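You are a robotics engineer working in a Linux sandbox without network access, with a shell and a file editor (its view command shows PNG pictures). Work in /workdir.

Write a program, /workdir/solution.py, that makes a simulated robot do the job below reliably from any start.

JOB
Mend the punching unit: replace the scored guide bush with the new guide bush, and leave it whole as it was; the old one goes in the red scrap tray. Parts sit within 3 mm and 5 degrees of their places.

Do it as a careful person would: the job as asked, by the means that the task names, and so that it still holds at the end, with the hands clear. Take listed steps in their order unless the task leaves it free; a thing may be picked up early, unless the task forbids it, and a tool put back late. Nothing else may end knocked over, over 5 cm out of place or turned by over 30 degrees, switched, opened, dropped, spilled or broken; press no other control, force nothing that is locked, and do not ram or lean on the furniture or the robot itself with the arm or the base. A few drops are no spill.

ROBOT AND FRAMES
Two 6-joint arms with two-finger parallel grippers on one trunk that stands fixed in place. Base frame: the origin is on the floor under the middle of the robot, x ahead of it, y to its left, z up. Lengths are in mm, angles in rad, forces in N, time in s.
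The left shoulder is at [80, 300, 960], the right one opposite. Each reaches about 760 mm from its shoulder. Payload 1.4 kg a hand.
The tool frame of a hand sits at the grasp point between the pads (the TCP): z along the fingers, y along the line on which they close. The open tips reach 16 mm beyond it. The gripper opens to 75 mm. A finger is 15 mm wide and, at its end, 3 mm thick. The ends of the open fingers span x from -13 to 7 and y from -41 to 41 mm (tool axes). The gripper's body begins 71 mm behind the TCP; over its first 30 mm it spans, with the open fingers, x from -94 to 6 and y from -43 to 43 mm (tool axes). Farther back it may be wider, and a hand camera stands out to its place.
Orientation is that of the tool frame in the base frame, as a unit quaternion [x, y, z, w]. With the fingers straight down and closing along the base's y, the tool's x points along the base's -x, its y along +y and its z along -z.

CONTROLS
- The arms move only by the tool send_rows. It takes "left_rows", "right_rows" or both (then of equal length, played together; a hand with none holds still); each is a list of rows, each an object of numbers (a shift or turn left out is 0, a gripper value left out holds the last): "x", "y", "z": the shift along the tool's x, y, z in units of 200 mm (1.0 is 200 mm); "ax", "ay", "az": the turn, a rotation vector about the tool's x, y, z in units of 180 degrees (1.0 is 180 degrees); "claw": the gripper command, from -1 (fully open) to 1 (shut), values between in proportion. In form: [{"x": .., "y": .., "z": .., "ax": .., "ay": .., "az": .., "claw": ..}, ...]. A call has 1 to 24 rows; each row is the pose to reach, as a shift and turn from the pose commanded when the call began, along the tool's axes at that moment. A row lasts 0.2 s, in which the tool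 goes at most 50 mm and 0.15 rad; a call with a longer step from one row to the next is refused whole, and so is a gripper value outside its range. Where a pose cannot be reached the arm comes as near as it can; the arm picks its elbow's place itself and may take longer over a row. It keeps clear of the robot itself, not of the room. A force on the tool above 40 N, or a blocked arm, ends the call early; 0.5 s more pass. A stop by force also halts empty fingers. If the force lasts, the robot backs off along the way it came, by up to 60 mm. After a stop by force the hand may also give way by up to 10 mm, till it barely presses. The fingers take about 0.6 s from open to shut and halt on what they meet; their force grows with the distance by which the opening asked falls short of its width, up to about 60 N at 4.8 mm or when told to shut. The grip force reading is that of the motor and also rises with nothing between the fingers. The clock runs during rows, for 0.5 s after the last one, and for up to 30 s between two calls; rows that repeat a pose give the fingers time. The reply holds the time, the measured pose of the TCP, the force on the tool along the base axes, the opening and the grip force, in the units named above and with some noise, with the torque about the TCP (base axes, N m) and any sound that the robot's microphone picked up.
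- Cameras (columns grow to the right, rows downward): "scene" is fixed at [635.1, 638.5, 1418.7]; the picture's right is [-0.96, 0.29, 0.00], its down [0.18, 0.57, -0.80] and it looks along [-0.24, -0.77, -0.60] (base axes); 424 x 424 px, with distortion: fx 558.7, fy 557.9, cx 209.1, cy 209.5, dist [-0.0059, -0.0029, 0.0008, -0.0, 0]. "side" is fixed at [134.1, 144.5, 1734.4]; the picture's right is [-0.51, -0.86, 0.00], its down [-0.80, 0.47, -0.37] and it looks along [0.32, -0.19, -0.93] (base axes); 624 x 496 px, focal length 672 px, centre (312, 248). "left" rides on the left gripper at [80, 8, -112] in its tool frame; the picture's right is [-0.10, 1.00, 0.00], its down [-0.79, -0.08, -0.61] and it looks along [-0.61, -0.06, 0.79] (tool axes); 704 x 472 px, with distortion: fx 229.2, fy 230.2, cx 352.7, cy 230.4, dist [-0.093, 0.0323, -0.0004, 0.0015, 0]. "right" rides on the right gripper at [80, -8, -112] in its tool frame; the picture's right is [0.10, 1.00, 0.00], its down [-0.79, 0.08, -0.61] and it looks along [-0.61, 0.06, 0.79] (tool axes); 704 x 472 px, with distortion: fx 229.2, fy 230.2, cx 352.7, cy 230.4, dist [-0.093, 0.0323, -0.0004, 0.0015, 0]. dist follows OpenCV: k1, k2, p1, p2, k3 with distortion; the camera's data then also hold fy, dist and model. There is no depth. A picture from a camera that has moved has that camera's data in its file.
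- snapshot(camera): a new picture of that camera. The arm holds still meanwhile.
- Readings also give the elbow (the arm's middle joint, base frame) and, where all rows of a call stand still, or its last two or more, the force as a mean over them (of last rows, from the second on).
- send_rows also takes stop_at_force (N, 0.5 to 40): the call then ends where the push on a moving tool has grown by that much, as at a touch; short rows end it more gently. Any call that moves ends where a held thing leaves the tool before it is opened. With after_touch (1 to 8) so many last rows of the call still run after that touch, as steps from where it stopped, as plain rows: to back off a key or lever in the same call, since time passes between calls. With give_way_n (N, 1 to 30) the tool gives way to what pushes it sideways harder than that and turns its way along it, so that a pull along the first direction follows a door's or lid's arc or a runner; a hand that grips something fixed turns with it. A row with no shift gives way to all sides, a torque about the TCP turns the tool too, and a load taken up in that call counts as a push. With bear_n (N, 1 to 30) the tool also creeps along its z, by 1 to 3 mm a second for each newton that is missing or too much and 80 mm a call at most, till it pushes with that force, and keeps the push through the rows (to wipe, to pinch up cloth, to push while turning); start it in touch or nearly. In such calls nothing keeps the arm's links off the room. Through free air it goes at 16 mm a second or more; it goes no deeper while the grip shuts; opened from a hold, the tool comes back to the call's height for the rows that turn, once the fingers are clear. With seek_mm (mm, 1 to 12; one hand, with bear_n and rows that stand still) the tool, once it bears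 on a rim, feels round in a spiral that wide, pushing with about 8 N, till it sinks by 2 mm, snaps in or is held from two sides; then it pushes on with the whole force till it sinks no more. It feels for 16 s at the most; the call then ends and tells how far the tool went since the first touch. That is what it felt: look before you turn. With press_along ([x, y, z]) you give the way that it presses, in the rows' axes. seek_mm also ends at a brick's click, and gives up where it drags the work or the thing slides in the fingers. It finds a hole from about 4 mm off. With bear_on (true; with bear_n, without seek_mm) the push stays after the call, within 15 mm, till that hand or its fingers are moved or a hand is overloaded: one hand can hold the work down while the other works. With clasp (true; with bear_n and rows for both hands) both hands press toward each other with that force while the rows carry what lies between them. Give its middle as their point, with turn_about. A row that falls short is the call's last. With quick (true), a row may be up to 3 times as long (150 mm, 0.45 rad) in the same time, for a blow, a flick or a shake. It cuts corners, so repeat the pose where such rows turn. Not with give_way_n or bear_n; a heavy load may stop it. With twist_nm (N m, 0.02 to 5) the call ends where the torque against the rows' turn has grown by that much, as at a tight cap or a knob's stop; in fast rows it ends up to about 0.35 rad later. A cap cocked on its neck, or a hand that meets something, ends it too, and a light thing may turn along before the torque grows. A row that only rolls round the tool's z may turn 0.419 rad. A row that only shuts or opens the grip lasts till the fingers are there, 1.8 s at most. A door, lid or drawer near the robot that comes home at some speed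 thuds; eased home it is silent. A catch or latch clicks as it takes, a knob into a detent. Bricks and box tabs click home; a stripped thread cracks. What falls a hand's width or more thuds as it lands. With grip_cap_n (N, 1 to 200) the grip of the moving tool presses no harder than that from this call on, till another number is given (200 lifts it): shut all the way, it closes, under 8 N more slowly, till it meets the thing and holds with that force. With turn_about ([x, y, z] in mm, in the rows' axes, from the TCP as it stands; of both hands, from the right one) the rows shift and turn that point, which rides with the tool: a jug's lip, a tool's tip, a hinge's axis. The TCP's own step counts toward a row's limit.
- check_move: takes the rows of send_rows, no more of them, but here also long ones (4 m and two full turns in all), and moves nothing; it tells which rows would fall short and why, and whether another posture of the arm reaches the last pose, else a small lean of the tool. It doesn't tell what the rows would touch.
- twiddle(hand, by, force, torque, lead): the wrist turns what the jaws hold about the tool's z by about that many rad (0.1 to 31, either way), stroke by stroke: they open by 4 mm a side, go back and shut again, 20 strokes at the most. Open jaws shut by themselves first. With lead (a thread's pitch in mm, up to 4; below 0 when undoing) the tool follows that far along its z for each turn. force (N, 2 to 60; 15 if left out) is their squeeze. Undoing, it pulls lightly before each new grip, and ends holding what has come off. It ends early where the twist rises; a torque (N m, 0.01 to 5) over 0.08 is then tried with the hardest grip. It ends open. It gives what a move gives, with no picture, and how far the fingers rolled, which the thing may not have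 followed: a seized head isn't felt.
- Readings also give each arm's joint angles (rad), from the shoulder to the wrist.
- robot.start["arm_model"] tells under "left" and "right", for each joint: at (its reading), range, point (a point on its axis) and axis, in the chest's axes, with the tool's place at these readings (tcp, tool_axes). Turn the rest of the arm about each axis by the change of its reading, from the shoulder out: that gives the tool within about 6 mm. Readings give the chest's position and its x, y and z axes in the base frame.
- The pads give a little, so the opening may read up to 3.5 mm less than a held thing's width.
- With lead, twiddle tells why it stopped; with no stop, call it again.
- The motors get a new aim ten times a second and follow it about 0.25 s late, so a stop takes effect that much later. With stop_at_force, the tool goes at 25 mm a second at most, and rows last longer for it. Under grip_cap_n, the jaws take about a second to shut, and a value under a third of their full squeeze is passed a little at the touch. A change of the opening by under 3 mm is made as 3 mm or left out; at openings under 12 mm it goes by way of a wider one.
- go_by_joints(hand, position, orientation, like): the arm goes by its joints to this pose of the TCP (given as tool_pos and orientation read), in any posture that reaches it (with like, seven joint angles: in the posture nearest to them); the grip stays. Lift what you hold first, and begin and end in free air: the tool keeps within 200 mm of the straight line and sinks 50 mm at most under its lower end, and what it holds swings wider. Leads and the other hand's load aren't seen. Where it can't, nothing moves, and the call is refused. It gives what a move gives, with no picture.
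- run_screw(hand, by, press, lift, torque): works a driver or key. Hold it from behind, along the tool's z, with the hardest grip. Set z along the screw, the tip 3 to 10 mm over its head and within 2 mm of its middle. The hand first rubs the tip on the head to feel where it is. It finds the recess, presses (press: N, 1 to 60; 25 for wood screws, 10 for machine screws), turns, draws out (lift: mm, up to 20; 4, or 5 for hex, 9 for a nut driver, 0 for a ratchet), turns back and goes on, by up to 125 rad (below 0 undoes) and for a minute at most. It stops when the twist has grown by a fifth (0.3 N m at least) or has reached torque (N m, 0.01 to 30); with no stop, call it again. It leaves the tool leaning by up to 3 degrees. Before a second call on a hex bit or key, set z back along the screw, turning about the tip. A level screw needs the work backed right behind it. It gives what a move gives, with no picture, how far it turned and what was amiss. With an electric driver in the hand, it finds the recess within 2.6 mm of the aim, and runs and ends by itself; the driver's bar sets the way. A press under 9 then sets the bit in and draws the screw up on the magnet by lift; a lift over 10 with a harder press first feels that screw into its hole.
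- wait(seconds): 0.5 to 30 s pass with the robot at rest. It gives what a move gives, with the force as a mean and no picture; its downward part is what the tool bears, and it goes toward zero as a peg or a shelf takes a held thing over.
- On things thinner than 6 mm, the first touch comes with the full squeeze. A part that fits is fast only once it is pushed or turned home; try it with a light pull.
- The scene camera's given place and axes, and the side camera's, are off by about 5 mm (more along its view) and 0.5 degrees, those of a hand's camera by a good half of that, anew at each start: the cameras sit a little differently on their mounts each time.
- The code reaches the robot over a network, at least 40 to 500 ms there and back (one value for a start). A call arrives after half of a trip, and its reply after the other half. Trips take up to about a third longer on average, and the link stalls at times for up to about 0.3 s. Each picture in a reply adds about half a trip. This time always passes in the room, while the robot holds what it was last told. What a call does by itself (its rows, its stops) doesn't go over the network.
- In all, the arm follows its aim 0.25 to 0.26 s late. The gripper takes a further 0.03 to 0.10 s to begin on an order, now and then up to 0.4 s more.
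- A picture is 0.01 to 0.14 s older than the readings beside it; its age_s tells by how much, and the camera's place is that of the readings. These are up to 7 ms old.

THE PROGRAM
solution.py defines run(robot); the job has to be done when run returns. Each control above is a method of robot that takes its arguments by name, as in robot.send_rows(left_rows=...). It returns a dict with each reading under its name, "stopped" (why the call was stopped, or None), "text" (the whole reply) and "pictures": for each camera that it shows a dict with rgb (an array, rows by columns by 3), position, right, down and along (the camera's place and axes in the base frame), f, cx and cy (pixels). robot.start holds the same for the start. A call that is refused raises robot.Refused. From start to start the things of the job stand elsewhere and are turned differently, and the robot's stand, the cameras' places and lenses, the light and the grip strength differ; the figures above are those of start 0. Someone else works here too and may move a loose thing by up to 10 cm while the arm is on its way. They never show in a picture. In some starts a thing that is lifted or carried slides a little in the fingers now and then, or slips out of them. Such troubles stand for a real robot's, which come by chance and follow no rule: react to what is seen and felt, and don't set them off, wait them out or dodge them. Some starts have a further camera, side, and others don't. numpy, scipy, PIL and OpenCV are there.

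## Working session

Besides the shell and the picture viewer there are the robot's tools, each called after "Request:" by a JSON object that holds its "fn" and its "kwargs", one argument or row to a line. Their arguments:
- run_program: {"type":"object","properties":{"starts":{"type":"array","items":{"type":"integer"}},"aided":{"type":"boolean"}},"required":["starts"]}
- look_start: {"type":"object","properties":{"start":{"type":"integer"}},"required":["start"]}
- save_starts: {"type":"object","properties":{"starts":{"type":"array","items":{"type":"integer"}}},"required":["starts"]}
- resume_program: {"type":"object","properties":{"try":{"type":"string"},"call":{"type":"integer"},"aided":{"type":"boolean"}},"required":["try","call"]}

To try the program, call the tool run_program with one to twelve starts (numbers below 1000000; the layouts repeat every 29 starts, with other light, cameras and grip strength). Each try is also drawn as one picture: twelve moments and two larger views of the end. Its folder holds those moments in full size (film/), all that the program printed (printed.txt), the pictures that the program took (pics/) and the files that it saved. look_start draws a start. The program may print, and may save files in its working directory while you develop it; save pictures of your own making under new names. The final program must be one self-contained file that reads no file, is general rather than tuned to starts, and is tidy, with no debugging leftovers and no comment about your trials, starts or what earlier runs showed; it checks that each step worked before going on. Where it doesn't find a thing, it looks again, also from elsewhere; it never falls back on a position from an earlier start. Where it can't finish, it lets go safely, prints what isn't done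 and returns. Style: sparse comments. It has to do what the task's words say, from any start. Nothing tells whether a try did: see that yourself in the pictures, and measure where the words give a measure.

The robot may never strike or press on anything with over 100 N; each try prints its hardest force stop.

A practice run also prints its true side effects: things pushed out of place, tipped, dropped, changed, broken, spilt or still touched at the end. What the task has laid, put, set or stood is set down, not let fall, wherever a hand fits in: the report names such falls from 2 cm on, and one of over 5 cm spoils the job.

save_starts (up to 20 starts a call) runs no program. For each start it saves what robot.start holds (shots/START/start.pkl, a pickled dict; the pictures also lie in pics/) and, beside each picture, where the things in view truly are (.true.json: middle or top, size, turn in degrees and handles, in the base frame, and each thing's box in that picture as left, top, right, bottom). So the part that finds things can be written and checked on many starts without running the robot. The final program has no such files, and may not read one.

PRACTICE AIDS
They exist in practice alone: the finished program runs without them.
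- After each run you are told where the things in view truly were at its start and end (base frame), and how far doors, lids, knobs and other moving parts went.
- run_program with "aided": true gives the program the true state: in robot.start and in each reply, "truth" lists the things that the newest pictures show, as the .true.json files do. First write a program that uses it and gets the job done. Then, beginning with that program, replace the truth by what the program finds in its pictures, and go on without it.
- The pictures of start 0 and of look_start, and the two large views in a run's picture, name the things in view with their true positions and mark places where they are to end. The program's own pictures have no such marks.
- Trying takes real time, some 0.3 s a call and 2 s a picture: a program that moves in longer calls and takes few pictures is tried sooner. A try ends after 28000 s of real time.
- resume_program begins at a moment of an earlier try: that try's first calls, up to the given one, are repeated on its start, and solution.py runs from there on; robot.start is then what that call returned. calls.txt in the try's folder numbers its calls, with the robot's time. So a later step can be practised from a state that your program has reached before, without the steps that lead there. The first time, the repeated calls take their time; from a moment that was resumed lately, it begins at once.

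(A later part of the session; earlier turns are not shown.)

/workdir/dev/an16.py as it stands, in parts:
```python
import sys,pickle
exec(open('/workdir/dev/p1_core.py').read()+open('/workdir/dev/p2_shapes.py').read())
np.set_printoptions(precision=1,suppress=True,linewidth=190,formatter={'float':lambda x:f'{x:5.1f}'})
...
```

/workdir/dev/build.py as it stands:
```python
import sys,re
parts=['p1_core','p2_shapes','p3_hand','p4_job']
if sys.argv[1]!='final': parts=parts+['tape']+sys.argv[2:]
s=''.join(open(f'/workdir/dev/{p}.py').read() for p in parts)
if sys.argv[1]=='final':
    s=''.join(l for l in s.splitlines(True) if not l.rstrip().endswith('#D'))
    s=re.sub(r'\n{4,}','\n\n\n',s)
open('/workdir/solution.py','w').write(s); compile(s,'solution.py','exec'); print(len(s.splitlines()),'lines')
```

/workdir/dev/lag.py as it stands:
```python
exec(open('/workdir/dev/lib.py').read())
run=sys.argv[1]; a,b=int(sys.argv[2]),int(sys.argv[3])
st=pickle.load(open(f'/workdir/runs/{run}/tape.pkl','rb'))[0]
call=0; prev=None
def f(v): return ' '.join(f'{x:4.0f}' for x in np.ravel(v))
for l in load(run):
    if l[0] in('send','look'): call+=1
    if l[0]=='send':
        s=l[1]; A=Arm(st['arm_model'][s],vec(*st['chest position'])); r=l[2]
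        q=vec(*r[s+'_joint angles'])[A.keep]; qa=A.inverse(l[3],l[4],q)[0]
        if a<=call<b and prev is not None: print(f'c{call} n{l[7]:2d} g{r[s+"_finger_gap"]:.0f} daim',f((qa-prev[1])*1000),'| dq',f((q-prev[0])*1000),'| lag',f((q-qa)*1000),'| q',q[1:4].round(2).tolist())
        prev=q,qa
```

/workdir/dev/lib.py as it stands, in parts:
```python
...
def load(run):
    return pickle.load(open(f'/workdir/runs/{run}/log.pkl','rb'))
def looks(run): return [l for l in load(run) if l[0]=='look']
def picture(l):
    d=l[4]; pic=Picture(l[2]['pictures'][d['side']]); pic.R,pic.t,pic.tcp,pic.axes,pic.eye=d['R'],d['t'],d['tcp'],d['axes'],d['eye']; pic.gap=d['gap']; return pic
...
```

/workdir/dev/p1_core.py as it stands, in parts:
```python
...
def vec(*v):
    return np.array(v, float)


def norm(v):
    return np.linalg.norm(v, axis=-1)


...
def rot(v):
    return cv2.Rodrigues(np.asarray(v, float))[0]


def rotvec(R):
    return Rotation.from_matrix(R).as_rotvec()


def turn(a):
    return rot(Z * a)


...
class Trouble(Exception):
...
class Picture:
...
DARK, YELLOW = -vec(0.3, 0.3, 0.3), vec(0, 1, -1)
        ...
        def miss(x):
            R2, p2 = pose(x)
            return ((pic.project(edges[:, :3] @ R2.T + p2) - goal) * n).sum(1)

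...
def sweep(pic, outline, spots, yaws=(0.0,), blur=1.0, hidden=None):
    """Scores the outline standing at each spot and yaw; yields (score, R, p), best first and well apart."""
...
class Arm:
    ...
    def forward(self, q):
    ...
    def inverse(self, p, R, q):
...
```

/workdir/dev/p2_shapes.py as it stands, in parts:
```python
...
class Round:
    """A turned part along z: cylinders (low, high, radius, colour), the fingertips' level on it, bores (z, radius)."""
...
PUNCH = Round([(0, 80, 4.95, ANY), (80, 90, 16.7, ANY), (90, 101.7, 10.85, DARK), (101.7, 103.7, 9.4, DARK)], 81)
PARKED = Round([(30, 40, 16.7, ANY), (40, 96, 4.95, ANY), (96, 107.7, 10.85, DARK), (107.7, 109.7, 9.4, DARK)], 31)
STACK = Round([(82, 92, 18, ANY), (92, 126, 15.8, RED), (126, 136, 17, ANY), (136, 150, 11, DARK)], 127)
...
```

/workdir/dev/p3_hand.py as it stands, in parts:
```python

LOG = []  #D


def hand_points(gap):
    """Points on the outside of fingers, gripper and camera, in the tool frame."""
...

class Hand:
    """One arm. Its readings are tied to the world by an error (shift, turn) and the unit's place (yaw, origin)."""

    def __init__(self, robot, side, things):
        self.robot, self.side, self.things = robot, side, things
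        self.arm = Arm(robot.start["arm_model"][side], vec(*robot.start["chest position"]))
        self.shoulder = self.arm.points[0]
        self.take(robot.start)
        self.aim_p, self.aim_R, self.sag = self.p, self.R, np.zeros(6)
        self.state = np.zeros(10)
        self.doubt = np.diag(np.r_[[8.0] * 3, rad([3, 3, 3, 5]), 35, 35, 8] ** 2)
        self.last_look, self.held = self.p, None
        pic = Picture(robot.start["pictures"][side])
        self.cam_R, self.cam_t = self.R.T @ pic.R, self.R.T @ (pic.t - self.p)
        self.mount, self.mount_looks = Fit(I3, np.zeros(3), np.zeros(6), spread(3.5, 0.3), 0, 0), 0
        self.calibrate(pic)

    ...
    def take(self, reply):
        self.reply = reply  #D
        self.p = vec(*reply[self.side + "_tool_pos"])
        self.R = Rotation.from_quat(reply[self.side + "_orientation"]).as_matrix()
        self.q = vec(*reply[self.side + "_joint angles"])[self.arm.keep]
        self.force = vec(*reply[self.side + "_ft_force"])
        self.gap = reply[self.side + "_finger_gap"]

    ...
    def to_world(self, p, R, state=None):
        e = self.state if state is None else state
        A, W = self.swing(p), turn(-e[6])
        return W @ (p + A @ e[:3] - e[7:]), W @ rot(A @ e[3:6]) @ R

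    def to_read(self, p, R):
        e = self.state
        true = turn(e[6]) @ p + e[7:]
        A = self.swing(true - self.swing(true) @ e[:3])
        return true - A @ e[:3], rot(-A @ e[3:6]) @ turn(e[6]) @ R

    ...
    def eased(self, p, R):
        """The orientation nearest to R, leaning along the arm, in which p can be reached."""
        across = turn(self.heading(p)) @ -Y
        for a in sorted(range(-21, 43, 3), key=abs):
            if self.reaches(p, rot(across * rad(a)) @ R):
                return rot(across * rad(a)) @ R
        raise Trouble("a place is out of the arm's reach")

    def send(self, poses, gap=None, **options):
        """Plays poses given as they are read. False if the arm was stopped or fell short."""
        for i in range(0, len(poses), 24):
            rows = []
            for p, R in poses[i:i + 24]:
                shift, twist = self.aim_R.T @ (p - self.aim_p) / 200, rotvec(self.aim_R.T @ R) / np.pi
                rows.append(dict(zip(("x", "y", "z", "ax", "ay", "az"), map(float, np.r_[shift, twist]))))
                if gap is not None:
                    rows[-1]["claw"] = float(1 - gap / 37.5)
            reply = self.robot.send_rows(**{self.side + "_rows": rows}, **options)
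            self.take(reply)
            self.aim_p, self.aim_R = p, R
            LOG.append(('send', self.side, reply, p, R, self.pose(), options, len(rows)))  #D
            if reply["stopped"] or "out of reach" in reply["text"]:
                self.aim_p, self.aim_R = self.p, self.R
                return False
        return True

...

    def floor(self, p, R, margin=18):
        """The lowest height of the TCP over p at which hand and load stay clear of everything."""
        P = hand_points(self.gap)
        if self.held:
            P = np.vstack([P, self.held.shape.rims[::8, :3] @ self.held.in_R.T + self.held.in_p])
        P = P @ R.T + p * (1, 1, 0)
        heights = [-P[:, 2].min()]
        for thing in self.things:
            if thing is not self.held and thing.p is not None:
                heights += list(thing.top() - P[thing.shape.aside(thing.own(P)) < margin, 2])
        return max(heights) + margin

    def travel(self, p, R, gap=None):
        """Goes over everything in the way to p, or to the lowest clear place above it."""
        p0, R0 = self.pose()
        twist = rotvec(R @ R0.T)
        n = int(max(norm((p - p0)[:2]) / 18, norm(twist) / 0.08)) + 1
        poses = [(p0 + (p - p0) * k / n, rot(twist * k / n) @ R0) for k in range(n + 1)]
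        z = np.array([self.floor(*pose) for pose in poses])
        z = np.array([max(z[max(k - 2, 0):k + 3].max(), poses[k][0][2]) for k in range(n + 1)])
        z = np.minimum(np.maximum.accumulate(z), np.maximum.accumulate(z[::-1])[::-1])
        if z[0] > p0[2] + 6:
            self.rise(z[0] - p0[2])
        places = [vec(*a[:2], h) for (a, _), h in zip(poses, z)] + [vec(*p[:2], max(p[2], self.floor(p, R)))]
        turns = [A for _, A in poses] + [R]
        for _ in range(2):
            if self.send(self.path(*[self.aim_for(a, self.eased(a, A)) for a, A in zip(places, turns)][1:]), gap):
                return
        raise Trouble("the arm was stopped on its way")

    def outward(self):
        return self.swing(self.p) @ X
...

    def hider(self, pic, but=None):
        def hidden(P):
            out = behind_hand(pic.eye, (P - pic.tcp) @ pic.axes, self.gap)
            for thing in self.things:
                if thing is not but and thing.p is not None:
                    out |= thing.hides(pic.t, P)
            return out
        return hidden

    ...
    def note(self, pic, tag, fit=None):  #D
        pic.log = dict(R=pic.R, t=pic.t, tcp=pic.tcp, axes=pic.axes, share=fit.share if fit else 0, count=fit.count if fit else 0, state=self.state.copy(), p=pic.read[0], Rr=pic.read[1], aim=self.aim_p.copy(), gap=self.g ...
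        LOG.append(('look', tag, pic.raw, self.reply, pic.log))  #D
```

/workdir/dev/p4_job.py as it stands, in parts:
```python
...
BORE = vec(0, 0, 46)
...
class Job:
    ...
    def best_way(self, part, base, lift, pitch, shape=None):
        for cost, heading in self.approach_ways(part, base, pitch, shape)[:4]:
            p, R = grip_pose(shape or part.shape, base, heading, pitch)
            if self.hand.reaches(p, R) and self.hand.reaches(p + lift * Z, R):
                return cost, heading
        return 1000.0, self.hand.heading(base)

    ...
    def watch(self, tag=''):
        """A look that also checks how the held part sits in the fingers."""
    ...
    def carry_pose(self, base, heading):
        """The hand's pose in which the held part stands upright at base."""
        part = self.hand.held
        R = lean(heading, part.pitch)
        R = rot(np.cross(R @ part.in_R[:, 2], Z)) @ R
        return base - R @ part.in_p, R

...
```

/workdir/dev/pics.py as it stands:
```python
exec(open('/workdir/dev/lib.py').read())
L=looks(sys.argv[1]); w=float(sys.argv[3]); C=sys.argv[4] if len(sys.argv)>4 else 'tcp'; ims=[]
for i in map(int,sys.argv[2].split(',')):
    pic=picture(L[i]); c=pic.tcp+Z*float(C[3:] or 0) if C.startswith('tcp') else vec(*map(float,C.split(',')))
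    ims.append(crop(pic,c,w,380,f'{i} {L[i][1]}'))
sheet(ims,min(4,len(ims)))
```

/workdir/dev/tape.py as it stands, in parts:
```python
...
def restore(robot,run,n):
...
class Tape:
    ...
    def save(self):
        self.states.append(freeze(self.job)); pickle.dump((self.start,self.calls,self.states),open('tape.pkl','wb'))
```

```bash
cd /workdir && mkdir -p dev/old && cp dev/p[1-4]*.py dev/old/ && python3 - <<'E'
import re
s=open('dev/p3_hand.py').read()
s=s.replace('''LOG = []  #D
''','''LOG = []  #D
PLAY = vec(6, 17, 11, 12, 9, 8) / 1000
JOINTS = np.arange(6)
''')
s=s.replace('''        self.aim_p, self.aim_R, self.sag = self.p, self.R, np.zeros(6)
''','''        self.aim, self.lead = self.q, np.array([-PLAY, PLAY])
''')
s=s.replace('''        self.q = vec(*reply[self.side + "_joint angles"])[self.arm.keep]
        self.force = vec(*reply[self.side + "_ft_force"])
''','''        self.q = self.arm.inverse(self.p, self.R, vec(*reply[self.side + "_joint angles"])[self.arm.keep])[0]
''')
a=s.index('    def send(self'); b=s.index('    def floor(self')
s=s[:a]+'''    def send(self, aims, gap=None):
        """Plays the joints' aims. False if the arm was stopped or fell short."""
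        fine = []
        for a, b in zip([self.aim] + aims, aims):
            (p0, R0, _), (p1, R1, _) = self.arm.forward(a), self.arm.forward(b)
            n = int(max(norm(p1 - p0) / 36, norm(rotvec(R1 @ R0.T)) / 0.12)) + 1
            fine += [a + (b - a) * k / n for k in range(1, n + 1)]
        for i in range(0, len(fine), 24):
            p0, R0, _ = self.arm.forward(self.aim)
            rows = []
            for self.aim in fine[i:i + 24]:
                p, R, _ = self.arm.forward(self.aim)
                rows.append(dict(zip(("x", "y", "z", "ax", "ay", "az"), np.r_[(p - p0) @ R0 / 200, rotvec(R0.T @ R) / np.pi].tolist())))
                if gap is not None:
                    rows[-1]["claw"] = float(1 - gap / 37.5)
            reply = self.robot.send_rows(**{self.side + "_rows": rows})
            self.take(reply)
            LOG.append(('send', self.side, reply, p, R, self.pose(), {}, len(rows), self.lead.copy()))  #D
            if reply["stopped"] or "out of reach" in reply["text"]:
                self.aim = self.q
                return False
        return True

    def jaws(self, gap):
        return self.send([self.aim] * 3, gap)

    def follow(self, poses, gap=None, free=True):
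        """Goes through poses. Each joint's aim leads by what friction held it back when it last turned that way in free air."""
        at, aims, ways = self.q, [self.aim], np.zeros(6)
        point = self.held.in_p if self.held else np.zeros(3)
        for pose in poses:
            step = self.arm.inverse(*self.to_read(*pose), at)[0] - at
            _, R, J = self.arm.forward(at + step)
            J = J[:3] + np.cross(J[3:].T, R @ point).T
            # Base, elbow and wrist pitch make up for steps that are too small for the other joints.
            left_out = step * (np.abs(step) < vec(0, 5, 0, 0, 6, 10) / 1000)
            step -= left_out
            step[[0, 2, 3]] += np.linalg.lstsq(J[:, [0, 2, 3]], J @ left_out, rcond=0.03)[0]
            way = np.sign(step) * (np.abs(step) > 4e-4)
            at, ways = at + step * (way != 0), np.where(way != 0, way, ways)
            aims.append(np.where(way != 0, at + self.lead[(way > 0) * 1, JOINTS], aims[-1]))
        done = self.send(aims[1:], gap)
        if done and free:
            for side, way in enumerate((-1, 1)):
                self.lead[side] = np.where(ways == way, np.clip(self.aim - self.q, -3 * PLAY, 3 * PLAY), self.lead[side])
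        return done

    def move(self, p, R, step=4.0, free=True):
        return self.follow(between(self.pose(), (p, R), step), free=free)

'''+s[b:]
a=s.index('    def travel(self'); b=s.index('    def hider(self')
s=s[:a]+'''    def travel(self, p, R, gap=None):
        """Goes over everything in the way to p, or to the lowest clear place above it."""
        p0, R0 = self.pose()
        poses = [(p0, R0)] + between((p0, R0), (p, R), 20)
        z = np.array([self.floor(*pose) for pose in poses])
        z = np.array([max(z[max(k - 2, 0):k + 3].max(), pose[0][2]) for k, pose in enumerate(poses)])
        z = np.minimum(np.maximum.accumulate(z), np.maximum.accumulate(z[::-1])[::-1])
        if z[0] > p0[2] + 6:
            self.rise(z[0] - p0[2])
        places = [vec(*a[:2], h) for (a, _), h in zip(poses, z)] + [vec(*p[:2], max(p[2], self.floor(p, R)))]
        poses = [(a, self.eased(a, A)) for a, (_, A) in zip(places, poses + poses[-1:])][1:]
        if not self.follow([pose for pair in zip([self.pose()] + poses, poses) for pose in between(*pair, 30)], gap):
            raise Trouble("the arm was stopped on its way")

    def rise(self, height):
        p, R = self.pose()
        self.move(p + height * Z, self.eased(p + height * Z, R), 8)

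'''+s[b:]
s=s.replace('''class Hand:''','''def between(start, end, step):
    """Poses on the straight way to end."""
    (p0, R0), (p1, R1) = start, end
    twist = rotvec(R1 @ R0.T)
    n = int(max(norm(p1 - p0) / step, norm(twist) / 0.09)) + 1
    return [(p0 + (p1 - p0) * k / n, rot(twist * k / n) @ R0) for k in range(1, n + 1)]


class Hand:''')
s=s.replace("aim=self.aim_p.copy(), ","")
open('dev/p3_hand.py','w').write(s)
s=open('dev/p2_shapes.py').read()
s=s.replace("PARKED = ","HEAD = Round([(0, 11.7, 10.85, DARK), (11.7, 13.7, 9.4, DARK)], 0)\nPARKED = ")
open('dev/p2_shapes.py','w').write(s)
E
cat > /tmp/t.py <<'E'
exec(open('/workdir/dev/lib.py').read())
for run,ids in (('010_start0',(8,9,10,11,13,14)),('011_start0',range(6))):
    L=looks(run)
    for i in ids:
        pic=picture(L[i]); R,p=L[i][4]['things']['punch']
        hs=np.arange(-2,20,.5); sp=p+(90+hs)[:,None]*R[:,2]
        sc=[next(sweep(pic,HEAD.outline,s[None],blur=0.8),(0,))[0] for s in sp]
        print(run,i,'expected',round(max(0,30-p[2]),1),'best',hs[np.argmax(sc)],' '.join(f'{x*10:.0f}' for x in sc[::2]))
E
python3 /tmp/t.py; python3 dev/pics.py 011_start0 0,1,2,3 170 tcp-35
```

```text
010_start0 8 expected 0 best 0.0 4 5 7 6 5 3 2 1 1 0 0 0 1 1 1 1 1 1 1 0 0 0
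010_start0 9 expected 0 best 0.5 4 5 7 7 5 2 2 1 1 0 1 0 1 2 2 1 1 1 0 0 1 0
010_start0 10 expected 0 best 0.0 4 5 7 6 4 2 3 2 1 0 1 0 1 2 2 1 0 0 1 0 0 0
010_start0 11 expected 0 best 0.0 3 6 7 6 3 3 3 2 1 2 1 1 2 3 2 1 0 1 1 1 0 0
010_start0 13 expected 0 best 0.0 3 6 7 6 3 3 2 2 1 0 1 1 1 2 1 0 0 0 1 0 0 0
010_start0 14 expected 13.0 best 13.0 1 2 2 2 2 3 2 2 1 1 2 2 1 2 5 6 4 3 2 1 1 0
011_start0 0 expected 8.7 best 8.5 2 1 1 2 2 3 3 3 2 3 6 6 4 3 2 2 1 1 1 1 1 2
011_start0 1 expected 10.9 best 7.5 1 2 3 3 3 2 3 4 4 5 5 3 2 1 0 0 1 2 2 3 2 1
011_start0 2 expected 5.4 best 3.0 2 3 4 5 5 6 5 3 1 1 1 1 2 2 3 2 1 2 1 1 1 0
011_start0 3 expected 11.7 best -2.0 2 1 0 0 0 0 0 0 0 1 1 1 1 1 0 0 0 0 1 0 1 1
011_start0 4 expected 9.6 best 7.5 2 1 0 0 0 0 0 0 0 1 2 1 1 1 0 1 1 1 0 1 1 1
011_start0 5 expected 15.0 best 10.5 1 1 0 0 0 0 0 0 0 1 1 1 2 2 1 0 0 0 0 1 1 0
```

View /tmp/v.png

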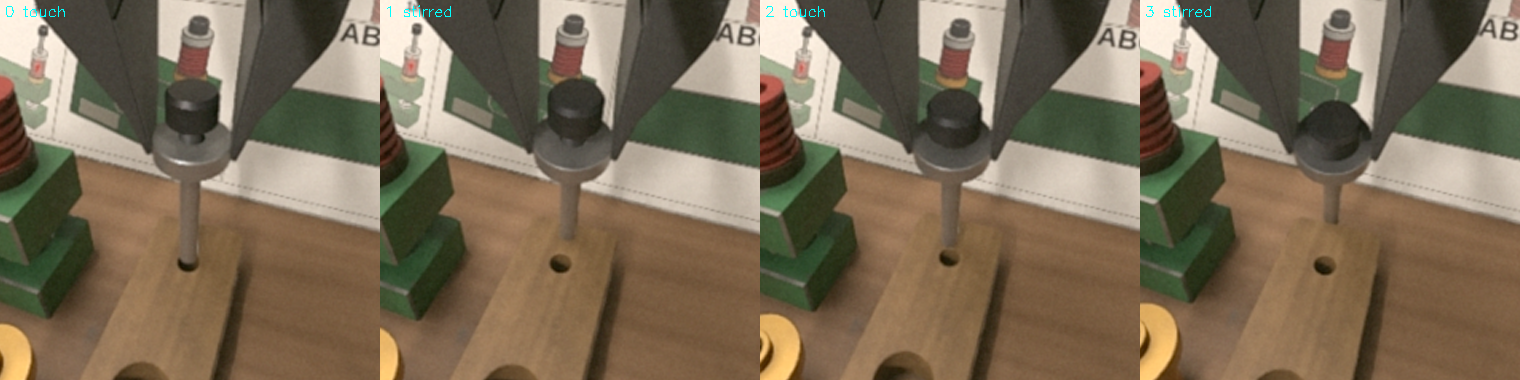

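```bash
cd /workdir && cat > dev/x3.py <<'E'


def run(robot):
    robot=Tape(robot); job=restore(robot,'010_start0',20)
    for h in job.hands:
        h.q=h.arm.inverse(h.p,h.R,h.q)[0]; h.aim=h.arm.inverse(h.aim_p,h.aim_R,h.q)[0]; h.lead=np.array([-PLAY,PLAY])-vec(0,6,7,4,0,0)/1000
    try: go(job)
    finally: pickle.dump(LOG,open('log.pkl','wb')); robot.save()
def lift(pic,part):
    hs=np.arange(-2,14,.5)
    return hs[np.argmax([next(sweep(pic,HEAD.outline,(part.p+(90+h)*part.R[:,2])[None],blur=0.8),(0,))[0] for h in hs])]
def go(job):
    hand,punch=job.hand,job.punch
    h=job.best_way(punch,BORE,105,punch.pitch)[1]; T=turn(h)
    def to(off,z,free=True):
        hand.move(*job.carry_pose(T@vec(*off,z),h),free=free); p,R=hand.pose(); tip=T.T@(p+R@punch.in_p)
        LOG.append(('tip',str(z),(tip-vec(*off,z)).round(1)))
    off=(-1,-.3)
    to(off,150); to(off,142); job.watch('a'); to(off,135); to(off,130); job.watch('a'); to(off,110)
    rng=np.random.default_rng(0)
    for k in range(30):
        off=vec(-.6,-.2)+rng.uniform(-1,1,2)*(1.2,.9)
        to(off,105); job.watch('b'); to(off,102.5); to(off,100.5); to(off,94,False)
        pic=job.watch('c'); LOG.append(('peck',str(k),off,T.T@punch.p,lift(pic,punch)))
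        to(off,110)
E
python3 dev/build.py dev x3
```

```text
1103 lines
```

Request:
{"fn": "resume_program", "kwargs": {
  "try": "010_start0",
  "call": 20,
  "aided": true
}}

```text
start 0: the program ran to its end; ended at 251 s after 217 calls; force stops 0; side effects: pu collar is still touched; picture: runs/013_start0/film.png
truly, at the start (base frame, mm): guide bush middle [415.0, -159.0, 767.0], turned -17.0 degrees; stripper spring middle [483.0, -122.0, 849.0], turned -90.0 degrees; spring collar middle [483.0, -122.0, 871.0], turned -90.0 degrees; headed punch middle [483.0, -122.0, 838.0], turned -90.0 degrees; scored guide bush middle [483.0, -122.0, 811.0], turned -90.0 degrees; red scrap tray top [473.0, 100.0, 744.0], turned -90.0 degrees; blue plug gauge middle [425.0, 297.0, 773.0], turned -90.0 degrees; green plug gauge middle [449.0, 253.0, 773.0], turned -90.0 degrees; white plug gauge middle [473.0, 297.0, 773.0], turned -90.0 degrees; tool block middle [463.0, -215.0, 755.0], turned -90.0 degrees; red plug gauge middle [497.0, 253.0, 773.0], turned -90.0 degrees; gauge block middle [473.0, 275.0, 751.0], turned -90.0 degrees; yellow plug gauge middle [521.0, 297.0, 773.0], turned -90.0 degrees; punching unit frame middle [483.0, -66.0, 781.0], turned -90.0 degrees; stamped bracket middle [417.0, 470.0, 751.0], turned -90.0 degrees; scrap tray middle [473.0, 100.0, 754.0], turned -90.0 degrees
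truly, at the end (base frame, mm): guide bush middle [415.0, -159.0, 767.0], turned -17.0 degrees; stripper spring middle [482.0, -122.0, 849.0], turned -90.0 degrees; spring collar middle [481.0, -123.0, 935.0], turned -87.0 degrees; headed punch middle [481.0, -124.0, 902.0], turned -82.0 degrees; scored guide bush middle [483.0, -122.0, 811.0], turned -90.0 degrees; red scrap tray top [473.0, 100.0, 744.0], turned -90.0 degrees; punching unit frame middle [483.0, -67.0, 781.0], turned -90.0 degrees; tool block middle [463.0, -215.0, 755.0], turned -90.0 degrees; leaflet middle [678.0, -166.0, 873.0], turned -92.0 degrees; scrap tray middle [473.0, 100.0, 754.0], turned -90.0 degrees; blue plug gauge middle [425.0, 297.0, 773.0], turned -90.0 degrees; green plug gauge middle [449.0, 253.0, 773.0], turned -90.0 degrees; white plug gauge middle [473.0, 297.0, 773.0], turned -90.0 degrees; red plug gauge middle [497.0, 253.0, 773.0], turned -90.0 degrees; gauge block middle [473.0, 275.0, 751.0], turned -90.0 degrees; yellow plug gauge middle [521.0, 297.0, 773.0], turned -90.0 degrees
```

```bash
cd /workdir && cat > /tmp/t.py <<'E'
exec(open('/workdir/dev/lib.py').read())
def f(v): return '('+' '.join(f'{x:4.1f}' for x in np.ravel(v))+')'
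for l in load(sys.argv[1]):
    if l[0]=='tip': print(l[1],f(l[2][:int(sys.argv[2])]),end=' ')
    if l[0]=='look': last=l
    if l[0]=='peck': print('| want',f(l[2]),'got',f(l[3]),'lift',l[4],'T',[t['tilt'] for t in last[2]['truth'] if t['name']=='spring collar'])
E
python3 /tmp/t.py 013_start0 2; python3 dev/show.py 013_start0 0 10
```

```text
150 (-1.3  1.0) 142 ( 1.6 -1.6) 135 ( 0.2  1.0) 130 ( 0.9 -0.6) 110 (-1.1 -1.4) 105 (-1.2 -0.6) 102.5 (-0.2  0.4) 100.5 ( 1.1 -1.5) 94 ( 1.0  0.2) | want (-0.3 -0.6) got ( 0.0 -0.2 93.4) lift 0.0 T [1]
110 (-2.1  2.0) 105 (-0.0  0.1) 102.5 (-0.6  1.1) 100.5 (-0.5 -0.4) 94 ( 1.4  1.1) | want (-1.7 -1.1) got (-0.4 -0.9 96.3) lift 2.0 T [0]
110 ( 1.1 -1.1) 105 ( 2.5  0.2) 102.5 (-2.4  0.4) 100.5 ( 2.1 -1.6) 94 ( 1.4  0.3) | want ( 0.2  0.5) got ( 0.9  0.8 94.1) lift 3.0 T [1]
110 (-1.6  0.2) 105 ( 1.0 -0.1) 102.5 (-1.2  0.6) 100.5 ( 3.5  0.3) 94 ( 2.2  0.3) | want (-0.3  0.2) got ( 1.4  1.1 98.2) lift 0.5 T [1]
110 (-1.0  1.0) 105 ( 0.4  0.4) 102.5 (-0.6  0.4) 100.5 (-0.6 -0.0) 94 ( 1.4 -0.0) | want (-0.5  0.6) got (-0.1  0.7 94.9) lift 0.0 T [1]
110 (-1.5 -1.5) 105 (-0.2  0.4) 102.5 (-0.0  0.1) 100.5 (-0.1  0.0) 94 ( 2.4 -0.4) | want ( 0.2 -1.1) got ( 1.8 -1.3 97.4) lift 0.0 T [1]
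110 ( 0.1  0.3) 105 (-0.7 -1.1) 102.5 (-2.5 -0.0) 100.5 ( 1.4 -0.1) 94 ( 1.4 -0.0) | want ( 0.3 -1.0) got ( 0.9 -1.9 96.5) lift 0.0 T [1]
110 ( 3.0  0.2) 105 ( 0.6 -0.2) 102.5 (-0.1  0.1) 100.5 ( 0.5  0.0) 94 ( 0.4  0.5) | want (-0.0 -0.8) got ( 0.1 -0.4 92.3) lift 0.5 T [0]
110 ( 0.3  0.5) 105 (-0.4 -0.2) 102.5 (-2.0 -0.4) 100.5 (-0.3  0.3) 94 ( 1.3 -0.8) | want ( 0.3 -0.1) got ( 1.1 -0.8 96.4) lift 0.0 T [0]
110 (-1.2  0.1) 105 ( 2.7 -0.9) 102.5 (-1.0  0.0) 100.5 (-0.8 -0.6) 94 ( 0.9  0.4) | want (-1.1 -0.3) got (-0.7 -1.1 92.6) lift 0.0 T [0]
110 ( 0.5 -0.8) 105 (-0.5  0.3) 102.5 (-0.5 -0.1) 100.5 ( 0.6 -0.2) 94 ( 3.4 -0.5) | want (-1.7 -0.9) got ( 1.2 -0.9 96.3) lift 2.0 T [1]
110 (-0.2  0.2) 105 ( 6.3 -0.5) 102.5 ( 0.6 -0.1) 100.5 ( 0.8 -0.4) 94 (-0.0  0.8) | want (-0.2  0.1) got (-0.8  0.3 95.2) lift 0.0 T [1]
110 (-4.8 -1.4) 105 ( 1.1  0.7) 102.5 (-4.5 -0.2) 100.5 (-1.1  0.5) 94 ( 1.5 -0.1) | want (-0.3 -0.4) got ( 0.8  0.1 97.3) lift 0.5 T [1]
110 ( 0.1  0.1) 105 (-0.3  0.6) 102.5 (-0.9 -0.1) 100.5 (-0.9  0.2) 94 ( 3.2  0.1) | want ( 0.6  0.7) got ( 3.3  1.1 97.1) lift 1.0 T [1]
110 ( 1.2 -0.1) 105 ( 1.5  0.1) 102.5 (-0.1  0.8) 100.5 (-1.1 -0.3) 94 ( 1.8  1.2) | want (-0.2  0.1) got ( 1.5  1.3 92.3) lift 6.0 T [1]
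110 ( 0.4  0.6) 105 ( 0.1 -0.5) 102.5 ( 2.5  0.1) 100.5 ( 0.3 -0.1) 94 ( 0.1 -0.4) | want (-0.1 -0.4) got ( 0.1 -0.1 95.3) lift 0.5 T [1]
110 (-1.0  0.3) 105 (-0.6  1.4) 102.5 (-0.9 -0.6) 100.5 (-0.9 -0.3) 94 ( 2.1 -1.0) | want (-1.5  0.2) got (-0.0  0.5 95.2) lift 0.0 T [1]
110 ( 1.6  0.5) 105 ( 1.4  0.4) 102.5 ( 0.5  0.5) 100.5 (-0.2  0.2) 94 ( 0.3 -0.4) | want (-0.5 -0.5) got (-0.4 -0.8 96.3) lift 0.5 T [1]
110 (-2.6  0.3) 105 (-0.1  1.6) 102.5 (-0.4 -1.4) 100.5 (-0.4  0.0) 94 ( 0.8 -0.2) | want (-0.6  0.5) got (-0.7  0.3 98.5) lift 0.0 T [0]
110 ( 0.7 -0.2) 105 ( 1.5 -0.9) 102.5 (-1.6  0.7) 100.5 (-0.8  0.6) 94 (-0.1 -0.5) | want ( 0.4 -0.5) got ( 0.1 -0.2 93.8) lift 0.0 T [0]
110 ( 0.2  0.6) 105 ( 0.8 -1.8) 102.5 (-0.4 -1.3) 100.5 (-0.3  1.1) 94 ( 1.2 -1.7) | want (-0.4 -0.5) got (-0.8 -0.3 95.6) lift 0.0 T [1]
110 (-2.0 -0.5) 105 ( 1.2 -0.7) 102.5 (-0.8  1.2) 100.5 (-0.4 -0.6) 94 ( 0.6 -0.5) | want (-0.4 -0.5) got (-0.5 -1.4 94.8) lift 0.0 T [0]
110 ( 0.8 -0.4) 105 (-0.1 -1.7) 102.5 ( 1.2 -0.1) 100.5 (-0.1  0.4) 94 ( 1.0 -0.5) | want (-0.9  0.5) got (-1.6  0.9 91.8) lift 0.5 T [1]
110 ( 0.3  1.3) 105 ( 0.6  1.0) 102.5 (-0.5  0.3) 100.5 (-1.7  0.3) 94 ( 1.0  0.1) | want (-1.3  0.0) got (-0.4  0.7 95.1) lift 0.0 T [1]
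110 ( 0.4  0.6) 105 ( 0.7 -0.0) 102.5 (-1.9  0.6) 100.5 (-0.6  0.5) 94 ( 0.8  0.3) | want (-1.6  0.4) got (-1.2  0.4 94.2) lift 4.0 T [1]
110 ( 0.5 -0.2) 105 ( 0.6  0.3) 102.5 ( 0.2 -0.5) 100.5 (-1.2  1.8) 94 ( 1.6 -0.4) | want ( 0.1 -0.7) got ( 1.0 -1.3 96.0) lift 1.5 T [1]
110 ( 0.9  1.4) 105 (-0.7 -0.8) 102.5 (-1.3  0.1) 100.5 ( 0.8  0.3) 94 ( 1.1 -0.7) | want ( 0.3 -1.0) got ( 0.6 -1.9 94.9) lift 0.5 T [1]
110 ( 1.4  0.8) 105 ( 0.9 -0.5) 102.5 ( 0.4 -0.9) 100.5 (-0.1 -0.9) 94 ( 1.2  0.2) | want (-1.0 -0.8) got ( 0.3 -2.0 98.4) lift 0.0 T [1]
110 ( 0.7 -0.8) 105 ( 0.5  0.7) 102.5 (-0.8  0.3) 100.5 (-0.8 -0.2) 94 ( 2.2  0.5) | want (-0.7  0.3) got ( 0.7  1.3 97.5) lift 0.0 T [1]
110 (-2.9  0.5) 105 ( 1.8  0.7) 102.5 ( 0.8  1.1) 100.5 (-1.7  1.0) 94 ( 1.5  0.3) | want (-1.2 -1.0) got ( 0.2  0.5 99.2) lift 0.5 T [1]
110 (-1.2  0.2) 0 c3 a 0.90/240 tcp(-3.5 -3.3 241.8) g32.3 part(0.1 -1.1 144.1) tilt(-0.1 -0.5) err(-0.0 -1.3 -1.9) T0 held 0.87 208 (0.0 -0.2 0.4) (-0.0 -0.1 -0.0)
   tip 135 [0.2 1.  1.9]
   tip 130 [ 0.9 -0.6  2.4]
1 c6 a 0.92/244 tcp(-2.9 -3.4 230.3) g32.3 part(0.4 -1.2 132.5) tilt(0.2 -0.4) err(0.6 -1.4 -1.5) T0 held 0.89 210 (1.2 0.3 0.5) (0.2 -0.8 -0.0)
   tip 110 [-1.1 -1.4 -3.7]
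   tip 105 [-1.2 -0.6  1. ]
2 c9 b 0.94/248 tcp(-3.9 -4.6 203.9) g32.3 part(-0.6 -3.4 106.1) tilt(0.1 0.1) err(0.6 -0.7 -1.9) T1 held 0.87 179 (-0.8 -0.8 0.5) (-0.5 0.3 0.0)
   tip 102.5 [-0.2  0.4  0.3]
   tip 100.5 [ 1.1 -1.5  1.2]
   tip 94 [ 1.   0.2 -0.3]
3 c13 c 0.94/247 tcp(-3.8 -1.3 191.2) g32.3 part(0.1 -0.2 93.4) tilt(-0.2 0.2) err(0.8 -0.4 -1.6) T1 held 0.88 169 (-1.0 -0.7 0.6) (-0.3 0.3 -0.0)
   peck 0 [-0.3 -0.6] [ 0.  -0.2 93.4] 0.0
   tip 110 [-2.1  2.  -0.2]
   tip 105 [-0.   0.1 -1. ]
4 c16 b 0.93/245 tcp(-5.9 -1.9 202.0) g32.3 part(-2.2 -0.2 104.2) tilt(-0.1 -0.2) err(0.6 -0.9 -1.8) T0 held 0.9 182 (-0.7 -0.7 0.5) (-0.4 0.2 -0.0)
   tip 102.5 [-0.6  1.1  1.8]
   tip 100.5 [-0.5 -0.4 -2.4]
   tip 94 [1.4 1.1 1.9]
5 c20 c 0.94/249 tcp(-3.5 -3.0 194.1) g32.3 part(-0.0 -1.0 96.3) tilt(-0.0 -0.3) err(1.0 -1.0 -1.7) T0 held 0.78 154 (-3.8 -2.3 3.2) (-0.7 0.8 0.0)
   peck 1 [-1.7 -1.1] [-0.4 -0.9 96.3] 2.0
   tip 110 [ 1.1 -1.1 -2.4]
   tip 105 [2.5 0.2 2.1]
6 c23 b 0.94/247 tcp(-1.9 -0.5 204.4) g32.3 part(2.3 0.8 106.6) tilt(-0.4 0.1) err(0.7 -0.6 -1.4) T1 held 0.92 190 (-1.0 -0.7 1.0) (-0.3 0.2 -0.0)
   tip 102.5 [-2.4  0.4 -2.5]
   tip 100.5 [ 2.1 -1.6  2.9]
   tip 94 [1.4 0.3 0.5]
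7 c27 c 0.95/250 tcp(-3.1 0.0 191.9) g32.3 part(0.5 1.1 94.1) tilt(-0.1 0.2) err(0.4 -1.1 -0.9) T1 held 0.62 125 (2.5 1.0 5.9) (2.1 -4.1 0.0)
   peck 2 [0.2 0.5] [ 0.9  0.8 94.1] 3.0
   tip 110 [-1.6  0.2 -3.4]
   tip 105 [ 1.  -0.1  1.4]
8 c30 b 0.92/244 tcp(-3.5 -0.5 203.7) g32.3 part(-0.1 0.7 105.9) tilt(0.0 0.2) err(0.9 -1.5 -2.1) T1 held 0.88 181 (-0.2 -0.7 0.2) (-0.3 0.1 -0.0)
   tip 102.5 [-1.2  0.6 -3.2]
   tip 100.5 [3.5 0.3 4.2]
   tip 94 [2.2 0.3 4.4]
9 c34 c 0.93/245 tcp(-3.3 0.1 196.0) g32.3 part(0.8 1.6 98.2) tilt(-0.4 -0.0) err(0.3 -1.0 -0.8) T1 held 0.9 177 (-0.1 -0.6 0.1) (-0.2 0.0 -0.0)
   peck 3 [-0.3  0.2] [ 1.4  1.1 98.2] 0.5
   tip 110 [-1.  1.  4.]
   tip 105 [0.4 0.4 3.3]
```

```bash
cd /workdir && python3 dev/lag.py 013_start0 0 72 | cut -d'|' -f1-3
```

```text
c2 n 1 g32 daim  -12  -15   33  -29    0   -0 | dq   -6  -16   25  -24    4    0 | lag    3   27    2   11    2    2 
c4 n 3 g32 daim   10    0   36  -29   -0    0 | dq    6   -4   35  -28   -2   -2 | lag   -1   23    1   12    0    0 
c5 n 2 g32 daim   -8    0   27  -23    0    0 | dq   -4    0   17  -17    0    2 | lag    3   23   -9   18    0    2 
c7 n 6 g32 daim   10  -20  122 -102   16    0 | dq    4  -19  133 -110   11    0 | lag   -3   24    2   10   -5    2 
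c8 n 1 g32 daim    2    0    6  -11   -0    0 | dq    1    2    0   -2    0    0 | lag   -5   26   -4   19   -5    2 
c10 n 2 g32 daim    5    0   16  -18    0    0 | dq    7    0   15  -19    0    0 | lag   -3   26   -5   18   -5    2 
c11 n 1 g32 daim   -6    0    9   -9    0    0 | dq   -5    0    6   -7    0    0 | lag   -2   26   -8   21   -5    2 
c12 n 2 g32 daim    5    0   30  -26   -0   -0 | dq    5   -2   31  -33    1    0 | lag   -2   24   -6   14   -4    2 
c14 n 5 g32 daim   -5   -0  -88   89  -21  -16 | dq   -1   -5  -54   64  -10   -9 | lag    2   19   28  -10    7    9 
c15 n 2 g32 daim   -5    0   54  -49   -0    0 | dq   -6   -4   28  -26    0   -5 | lag    2   15    1   12    7    4 
c17 n 1 g32 daim   -3   31  -28   21   -0    0 | dq   -1    4   -7    5   -2    2 | lag    4  -13   23   -3    5    6 
c18 n 1 g32 daim   -2    0   37  -30   -0   -0 | dq   -2    5   17  -17    2    0 | lag    4   -8    3   10    7    6 
c19 n 2 g32 daim    7   -0   16  -18   -0    0 | dq    2    0    7  -14   -5   -2 | lag   -1   -8   -6   14    2    4 
c21 n 4 g32 daim    4   -0  -81   72   16    0 | dq    1    5  -54   52    8   -2 | lag   -4   -3   20   -6   -6    2 
c22 n 1 g32 daim    6   -0   23  -24   -0    0 | dq    7    2    2  -12    2    0 | lag   -3   -1   -1    5   -4    2 
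c24 n 2 g32 daim    1    0   18   -9    0   -0 | dq    2    4   23   -7    0    2 | lag   -1    3    4    8   -4    4 
c25 n 1 g32 daim   -6    0  -16   -6    0    0 | dq   -5    0  -13   -2   -2   -2 | lag   -0    3    7   12   -6    2 
c26 n 3 g32 daim    4   -0   45  -30   -0   -0 | dq    3    0   34  -31    2    0 | lag   -1    3   -3   11   -4    2 
c28 n 4 g32 daim   -0   -0  -78   80    0   -0 | dq    0    0  -49   57    0    0 | lag   -1    3   26  -13   -4    2 
c29 n 1 g32 daim   -1    0   30  -33   -0    0 | dq   -1    0    0   -7    0    0 | lag   -1    3   -5   13   -4    2 
c31 n 1 g32 daim   -3  -28   26  -21   -0   18 | dq   -2   -2   29  -22   -2    7 | lag    0   29   -2   12   -6  -10 
c32 n 1 g32 daim   -1   -0  -32   -0    0    0 | dq    0   -7   -7   -6    2    0 | lag    1   22   23    6   -4  -10 
c33 n 3 g32 daim   -1    0   63  -33   -0   -0 | dq    0    0   25  -19    0    0 | lag    2   22  -16   20   -4  -10 
c35 n 3 g32 daim   -2   -0  -89   90    0    0 | dq    0    0  -63   70    0    0 | lag    4   22   11    0   -4  -10 
c36 n 3 g32 daim   -1    0   50  -50    0   -0 | dq    0    0   23  -24    0    5 | lag    6   22  -16   26   -4   -5 
c38 n 2 g32 daim   -1   -0   21  -20    0    0 | dq    0    0   29  -27    0    0 | lag    7   22   -8   19   -4   -5 
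c39 n 1 g32 daim   -1   -0    1   -3   -0    0 | dq   -2    0    4   -3    0    0 | lag    6   22   -6   19   -4   -5 
c40 n 2 g32 daim   -0    0   23  -25   -0   -0 | dq    0   -2   17  -24    0    0 | lag    6   20  -12   19   -4   -5 
c42 n 4 g32 daim   -0   40  -91   87   -0   -0 | dq   -3   11  -59   64   -2    0 | lag    3   -8   20   -4   -6   -5 
c43 n 1 g32 daim   -0    0   28  -33   -0   -0 | dq    0    3    3  -10    2    0 | lag    3   -5   -5   19   -4   -5 
c45 n 1 g32 daim    0  -41   24  -18    0    0 | dq    0   -9   32  -27    0    0 | lag    3   27    3   11   -4   -5 
c46 n 1 g32 daim   -0    0    2   -2   -0   -0 | dq    0    0    0    0    0    0 | lag    3   27    1   12   -4   -5 
c47 n 2 g32 daim   -0    0   27  -27   -0   -0 | dq    0    0   12  -19    0    0 | lag    3   27  -13   20   -4   -5 
c49 n 4 g32 daim    5   38  -86   81    0   -0 | dq    1   -5  -40   46    4    2 | lag   -1  -16   33  -15   -0   -3 
c50 n 1 g32 daim   -7    8   36  -34   -0   -0 | dq   -3   11   19  -20   -2    0 | lag    3  -13   16   -1   -2   -3 
c52 n 1 g32 daim    6    0  -22   20   -0    0 | dq    3    8  -19   23    2    0 | lag   -1   -5   19    2   -0   -3 
c53 n 1 g32 daim    0  -45   28  -25   -0    0 | dq    0   -8   12  -23   -2    0 | lag   -1   32    3    5   -2   -3 
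c54 n 3 g32 daim   -0    0   33  -29   -0   -0 | dq    0   -4   26  -22    0    0 | lag   -1   28   -4   12   -2   -3 
c56 n 4 g32 daim   -5   -0  -76   64  -13   -0 | dq   -1   -2  -54   47   -7    0 | lag    4   26   17   -5    4   -3 
c57 n 2 g32 daim   -0    0   36  -24   -0   -0 | dq   -2   -3   21  -11    0    0 | lag    2   23    2    7    4   -3 
c59 n 2 g32 daim    0    0   18  -16   -0    0 | dq    0    0   18  -15    0   -2 | lag    2   23    2    8    4   -5 
c60 n 1 g32 daim   -0    0    8   -8   -0   -0 | dq    0    2    1   -4    0    0 | lag    2   25   -5   12    4   -5 
c61 n 3 g32 daim    0   -0   32  -30    0    0 | dq    2   -2   40  -38    0    2 | lag    4   23    4    4    4   -3 
c63 n 5 g32 daim   -1   43  -91   84   -0    0 | dq   -2    9  -82   77    0    4 | lag    3  -10   13   -3    4    1 
c64 n 2 g32 daim    4    0   31  -30    0    0 | dq    0   10    7   -9    0    0 | lag   -1   -0  -11   17    4    1 
c66 n 1 g32 daim    1  -47   27  -23   -0   -0 | dq    0  -14   35  -23   -2    0 | lag   -2   32   -3   17    2    1 
c67 n 1 g32 daim    3    0    2   -7    0  -20 | dq    5   -2    0   -5    2  -11 | lag    0   30   -5   19    4   10 
c68 n 2 g32 daim   -4    0   29  -29   -0    0 | dq   -3   -3   25  -28    0   -2 | lag    2   27   -8   20    4    8 
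c70 n 4 g32 daim    5   -0  -74   78   -0   -0 | dq    1   -2  -46   51    0    0 | lag   -2   25   20   -7    4    8 
c71 n 1 g32 daim   -5    0   34  -34    0    0 | dq   -1    0    2   -9    0   -3 | lag    2   25  -12   18    4    5 
```

```bash
cd /workdir && python3 - <<'E'
s=open('dev/p3_hand.py').read()
s=s.replace('''PLAY = vec(6, 17, 11, 12, 9, 8) / 1000
JOINTS = np.arange(6)
''','''PLAY = vec(3, 15, 11, 11, 5, 6) / 1000
''')
s=s.replace('''        self.aim, self.lead = self.q, np.array([-PLAY, PLAY])
''','''        self.aim, self.goal, self.lead, self.trim = self.q, self.q, np.zeros(6), np.zeros(6)
''')
s=s.replace("                self.aim = self.q\n","                self.aim = self.goal = self.q\n")
a=s.index('    def follow(self'); b=s.index('    def floor(self')
s=s[:a]+'''    def follow(self, poses, gap=None, gain=0.5):
        """Goes through poses, leading each joint by its friction; gain is the share of the miss that later aims make up for."""
        aims = []
        for pose in poses:
            q = self.arm.inverse(*self.to_read(*pose), self.goal)[0]
            self.lead, self.goal = np.clip(self.lead + 3 * (q - self.goal), -PLAY, PLAY), q
            aims.append(q + self.lead + self.trim)
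        if not self.send(aims, gap):
            return False
        # Base, elbow and wrist pitch stand in for the other joints, which would jump over small misses.
        miss, (_, R, J) = self.goal - self.q, self.arm.forward(self.q)
        J = J[:3] + np.cross(J[3:].T, R @ self.held.in_p if self.held else np.zeros(3)).T
        small = np.clip(miss, -COARSE, COARSE)
        miss[[0, 2, 3]] += np.linalg.lstsq(J[:, [0, 2, 3]], J @ small, rcond=0.03)[0]
        self.trim = np.clip(self.trim + gain * (miss - small), -0.035, 0.035)
        return True

    def planned(self):
        return self.to_world(*self.arm.forward(self.goal)[:2])

    def move(self, p, R, step=4.0, gain=0.5):
        return self.follow(between(self.planned(), (p, R), step), gain=gain)

'''+s[b:]
s=s.replace("PLAY = vec(3, 15, 11, 11, 5, 6) / 1000\n","PLAY = vec(3, 15, 11, 11, 5, 6) / 1000\nCOARSE = vec(0, 6, 0, 0, 6, 10) / 1000\n")
s=s.replace("self.lead.copy()))","self.trim.copy()))")
open('dev/p3_hand.py','w').write(s)
E
cat > dev/x3.py <<'E'


def run(robot):
    robot=Tape(robot); job=restore(robot,'010_start0',20)
    for h in job.hands:
        h.q=h.goal=h.arm.inverse(h.p,h.R,h.q)[0]; h.aim=h.arm.inverse(h.aim_p,h.aim_R,h.q)[0]; h.lead=PLAY*vec(0,-1,-1,1,0,0); h.trim=-vec(0,6,7,4,0,0)/1000
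    try: go(job)
    finally: pickle.dump(LOG,open('log.pkl','wb')); robot.save()
def lift(pic,part):
    hs=np.arange(-2,14,.5)
    return hs[np.argmax([next(sweep(pic,HEAD.outline,(part.p+(90+h)*part.R[:,2])[None],blur=0.8),(0,))[0] for h in hs])]
def go(job):
    hand,punch=job.hand,job.punch
    h=job.best_way(punch,BORE,105,punch.pitch)[1]; T=turn(h)
    def to(off,z,gain=.5):
        hand.move(*job.carry_pose(T@vec(*off,z),h),gain=gain); p,R=hand.pose(); tip=T.T@(p+R@punch.in_p)
        LOG.append(('tip',str(z),(tip-vec(*off,z)).round(1)))
    off=(0,0)
    to(off,144); to(off,141); job.watch('a'); to(off,138); to(off,135); to(off,132); job.watch('a'); to(off,110)
    rng=np.random.default_rng(1)
    for k in range(30):
        off=vec(0,-.2)+rng.uniform(-1,1,2)*(2,2)
        to(off,107); to(off,105); job.watch('b'); to(off,103); to(off,101); to(off,99,0); to(off,97,0); to(off,92,0)
        pic=job.watch('c'); LOG.append(('peck',str(k),off,T.T@punch.p,lift(pic,punch)))
        to(off,111)
E
python3 dev/build.py dev x3
```

```text
1102 lines
```

Request:
{"fn": "resume_program", "kwargs": {
  "try": "010_start0",
  "call": 20,
  "aided": true
}}

```text
start 0: the program ran to its end; ended at 329 s after 308 calls; force stops 0; side effects: pu collar is still touched; picture: runs/014_start0/film.png
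truly, at the start (base frame, mm): guide bush middle [415.0, -159.0, 767.0], turned -17.0 degrees; stripper spring middle [483.0, -122.0, 849.0], turned -90.0 degrees; spring collar middle [483.0, -122.0, 871.0], turned -90.0 degrees; headed punch middle [483.0, -122.0, 838.0], turned -90.0 degrees; scored guide bush middle [483.0, -122.0, 811.0], turned -90.0 degrees; red scrap tray top [473.0, 100.0, 744.0], turned -90.0 degrees; blue plug gauge middle [425.0, 297.0, 773.0], turned -90.0 degrees; green plug gauge middle [449.0, 253.0, 773.0], turned -90.0 degrees; white plug gauge middle [473.0, 297.0, 773.0], turned -90.0 degrees; tool block middle [463.0, -215.0, 755.0], turned -90.0 degrees; red plug gauge middle [497.0, 253.0, 773.0], turned -90.0 degrees; gauge block middle [473.0, 275.0, 751.0], turned -90.0 degrees; yellow plug gauge middle [521.0, 297.0, 773.0], turned -90.0 degrees; punching unit frame middle [483.0, -66.0, 781.0], turned -90.0 degrees; stamped bracket middle [417.0, 470.0, 751.0], turned -90.0 degrees; scrap tray middle [473.0, 100.0, 754.0], turned -90.0 degrees
truly, at the end (base frame, mm): guide bush middle [415.0, -159.0, 767.0], turned -17.0 degrees; stripper spring middle [482.0, -122.0, 849.0], turned -90.0 degrees; spring collar middle [483.0, -121.0, 935.0], turned -87.0 degrees; headed punch middle [483.0, -122.0, 902.0], turned -87.0 degrees; scored guide bush middle [483.0, -122.0, 811.0], turned -90.0 degrees; red scrap tray top [473.0, 100.0, 744.0], turned -90.0 degrees; punching unit frame middle [483.0, -66.0, 781.0], turned -90.0 degrees; tool block middle [463.0, -215.0, 755.0], turned -90.0 degrees; leaflet middle [678.0, -166.0, 873.0], turned -92.0 degrees; scrap tray middle [473.0, 100.0, 754.0], turned -90.0 degrees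; blue plug gauge middle [425.0, 297.0, 773.0], turned -90.0 degrees; green plug gauge middle [449.0, 253.0, 773.0], turned -90.0 degrees; white plug gauge middle [473.0, 297.0, 773.0], turned -90.0 degrees; red plug gauge middle [497.0, 253.0, 773.0], turned -90.0 degrees; gauge block middle [473.0, 275.0, 751.0], turned -90.0 degrees; yellow plug gauge middle [521.0, 297.0, 773.0], turned -90.0 degrees
```

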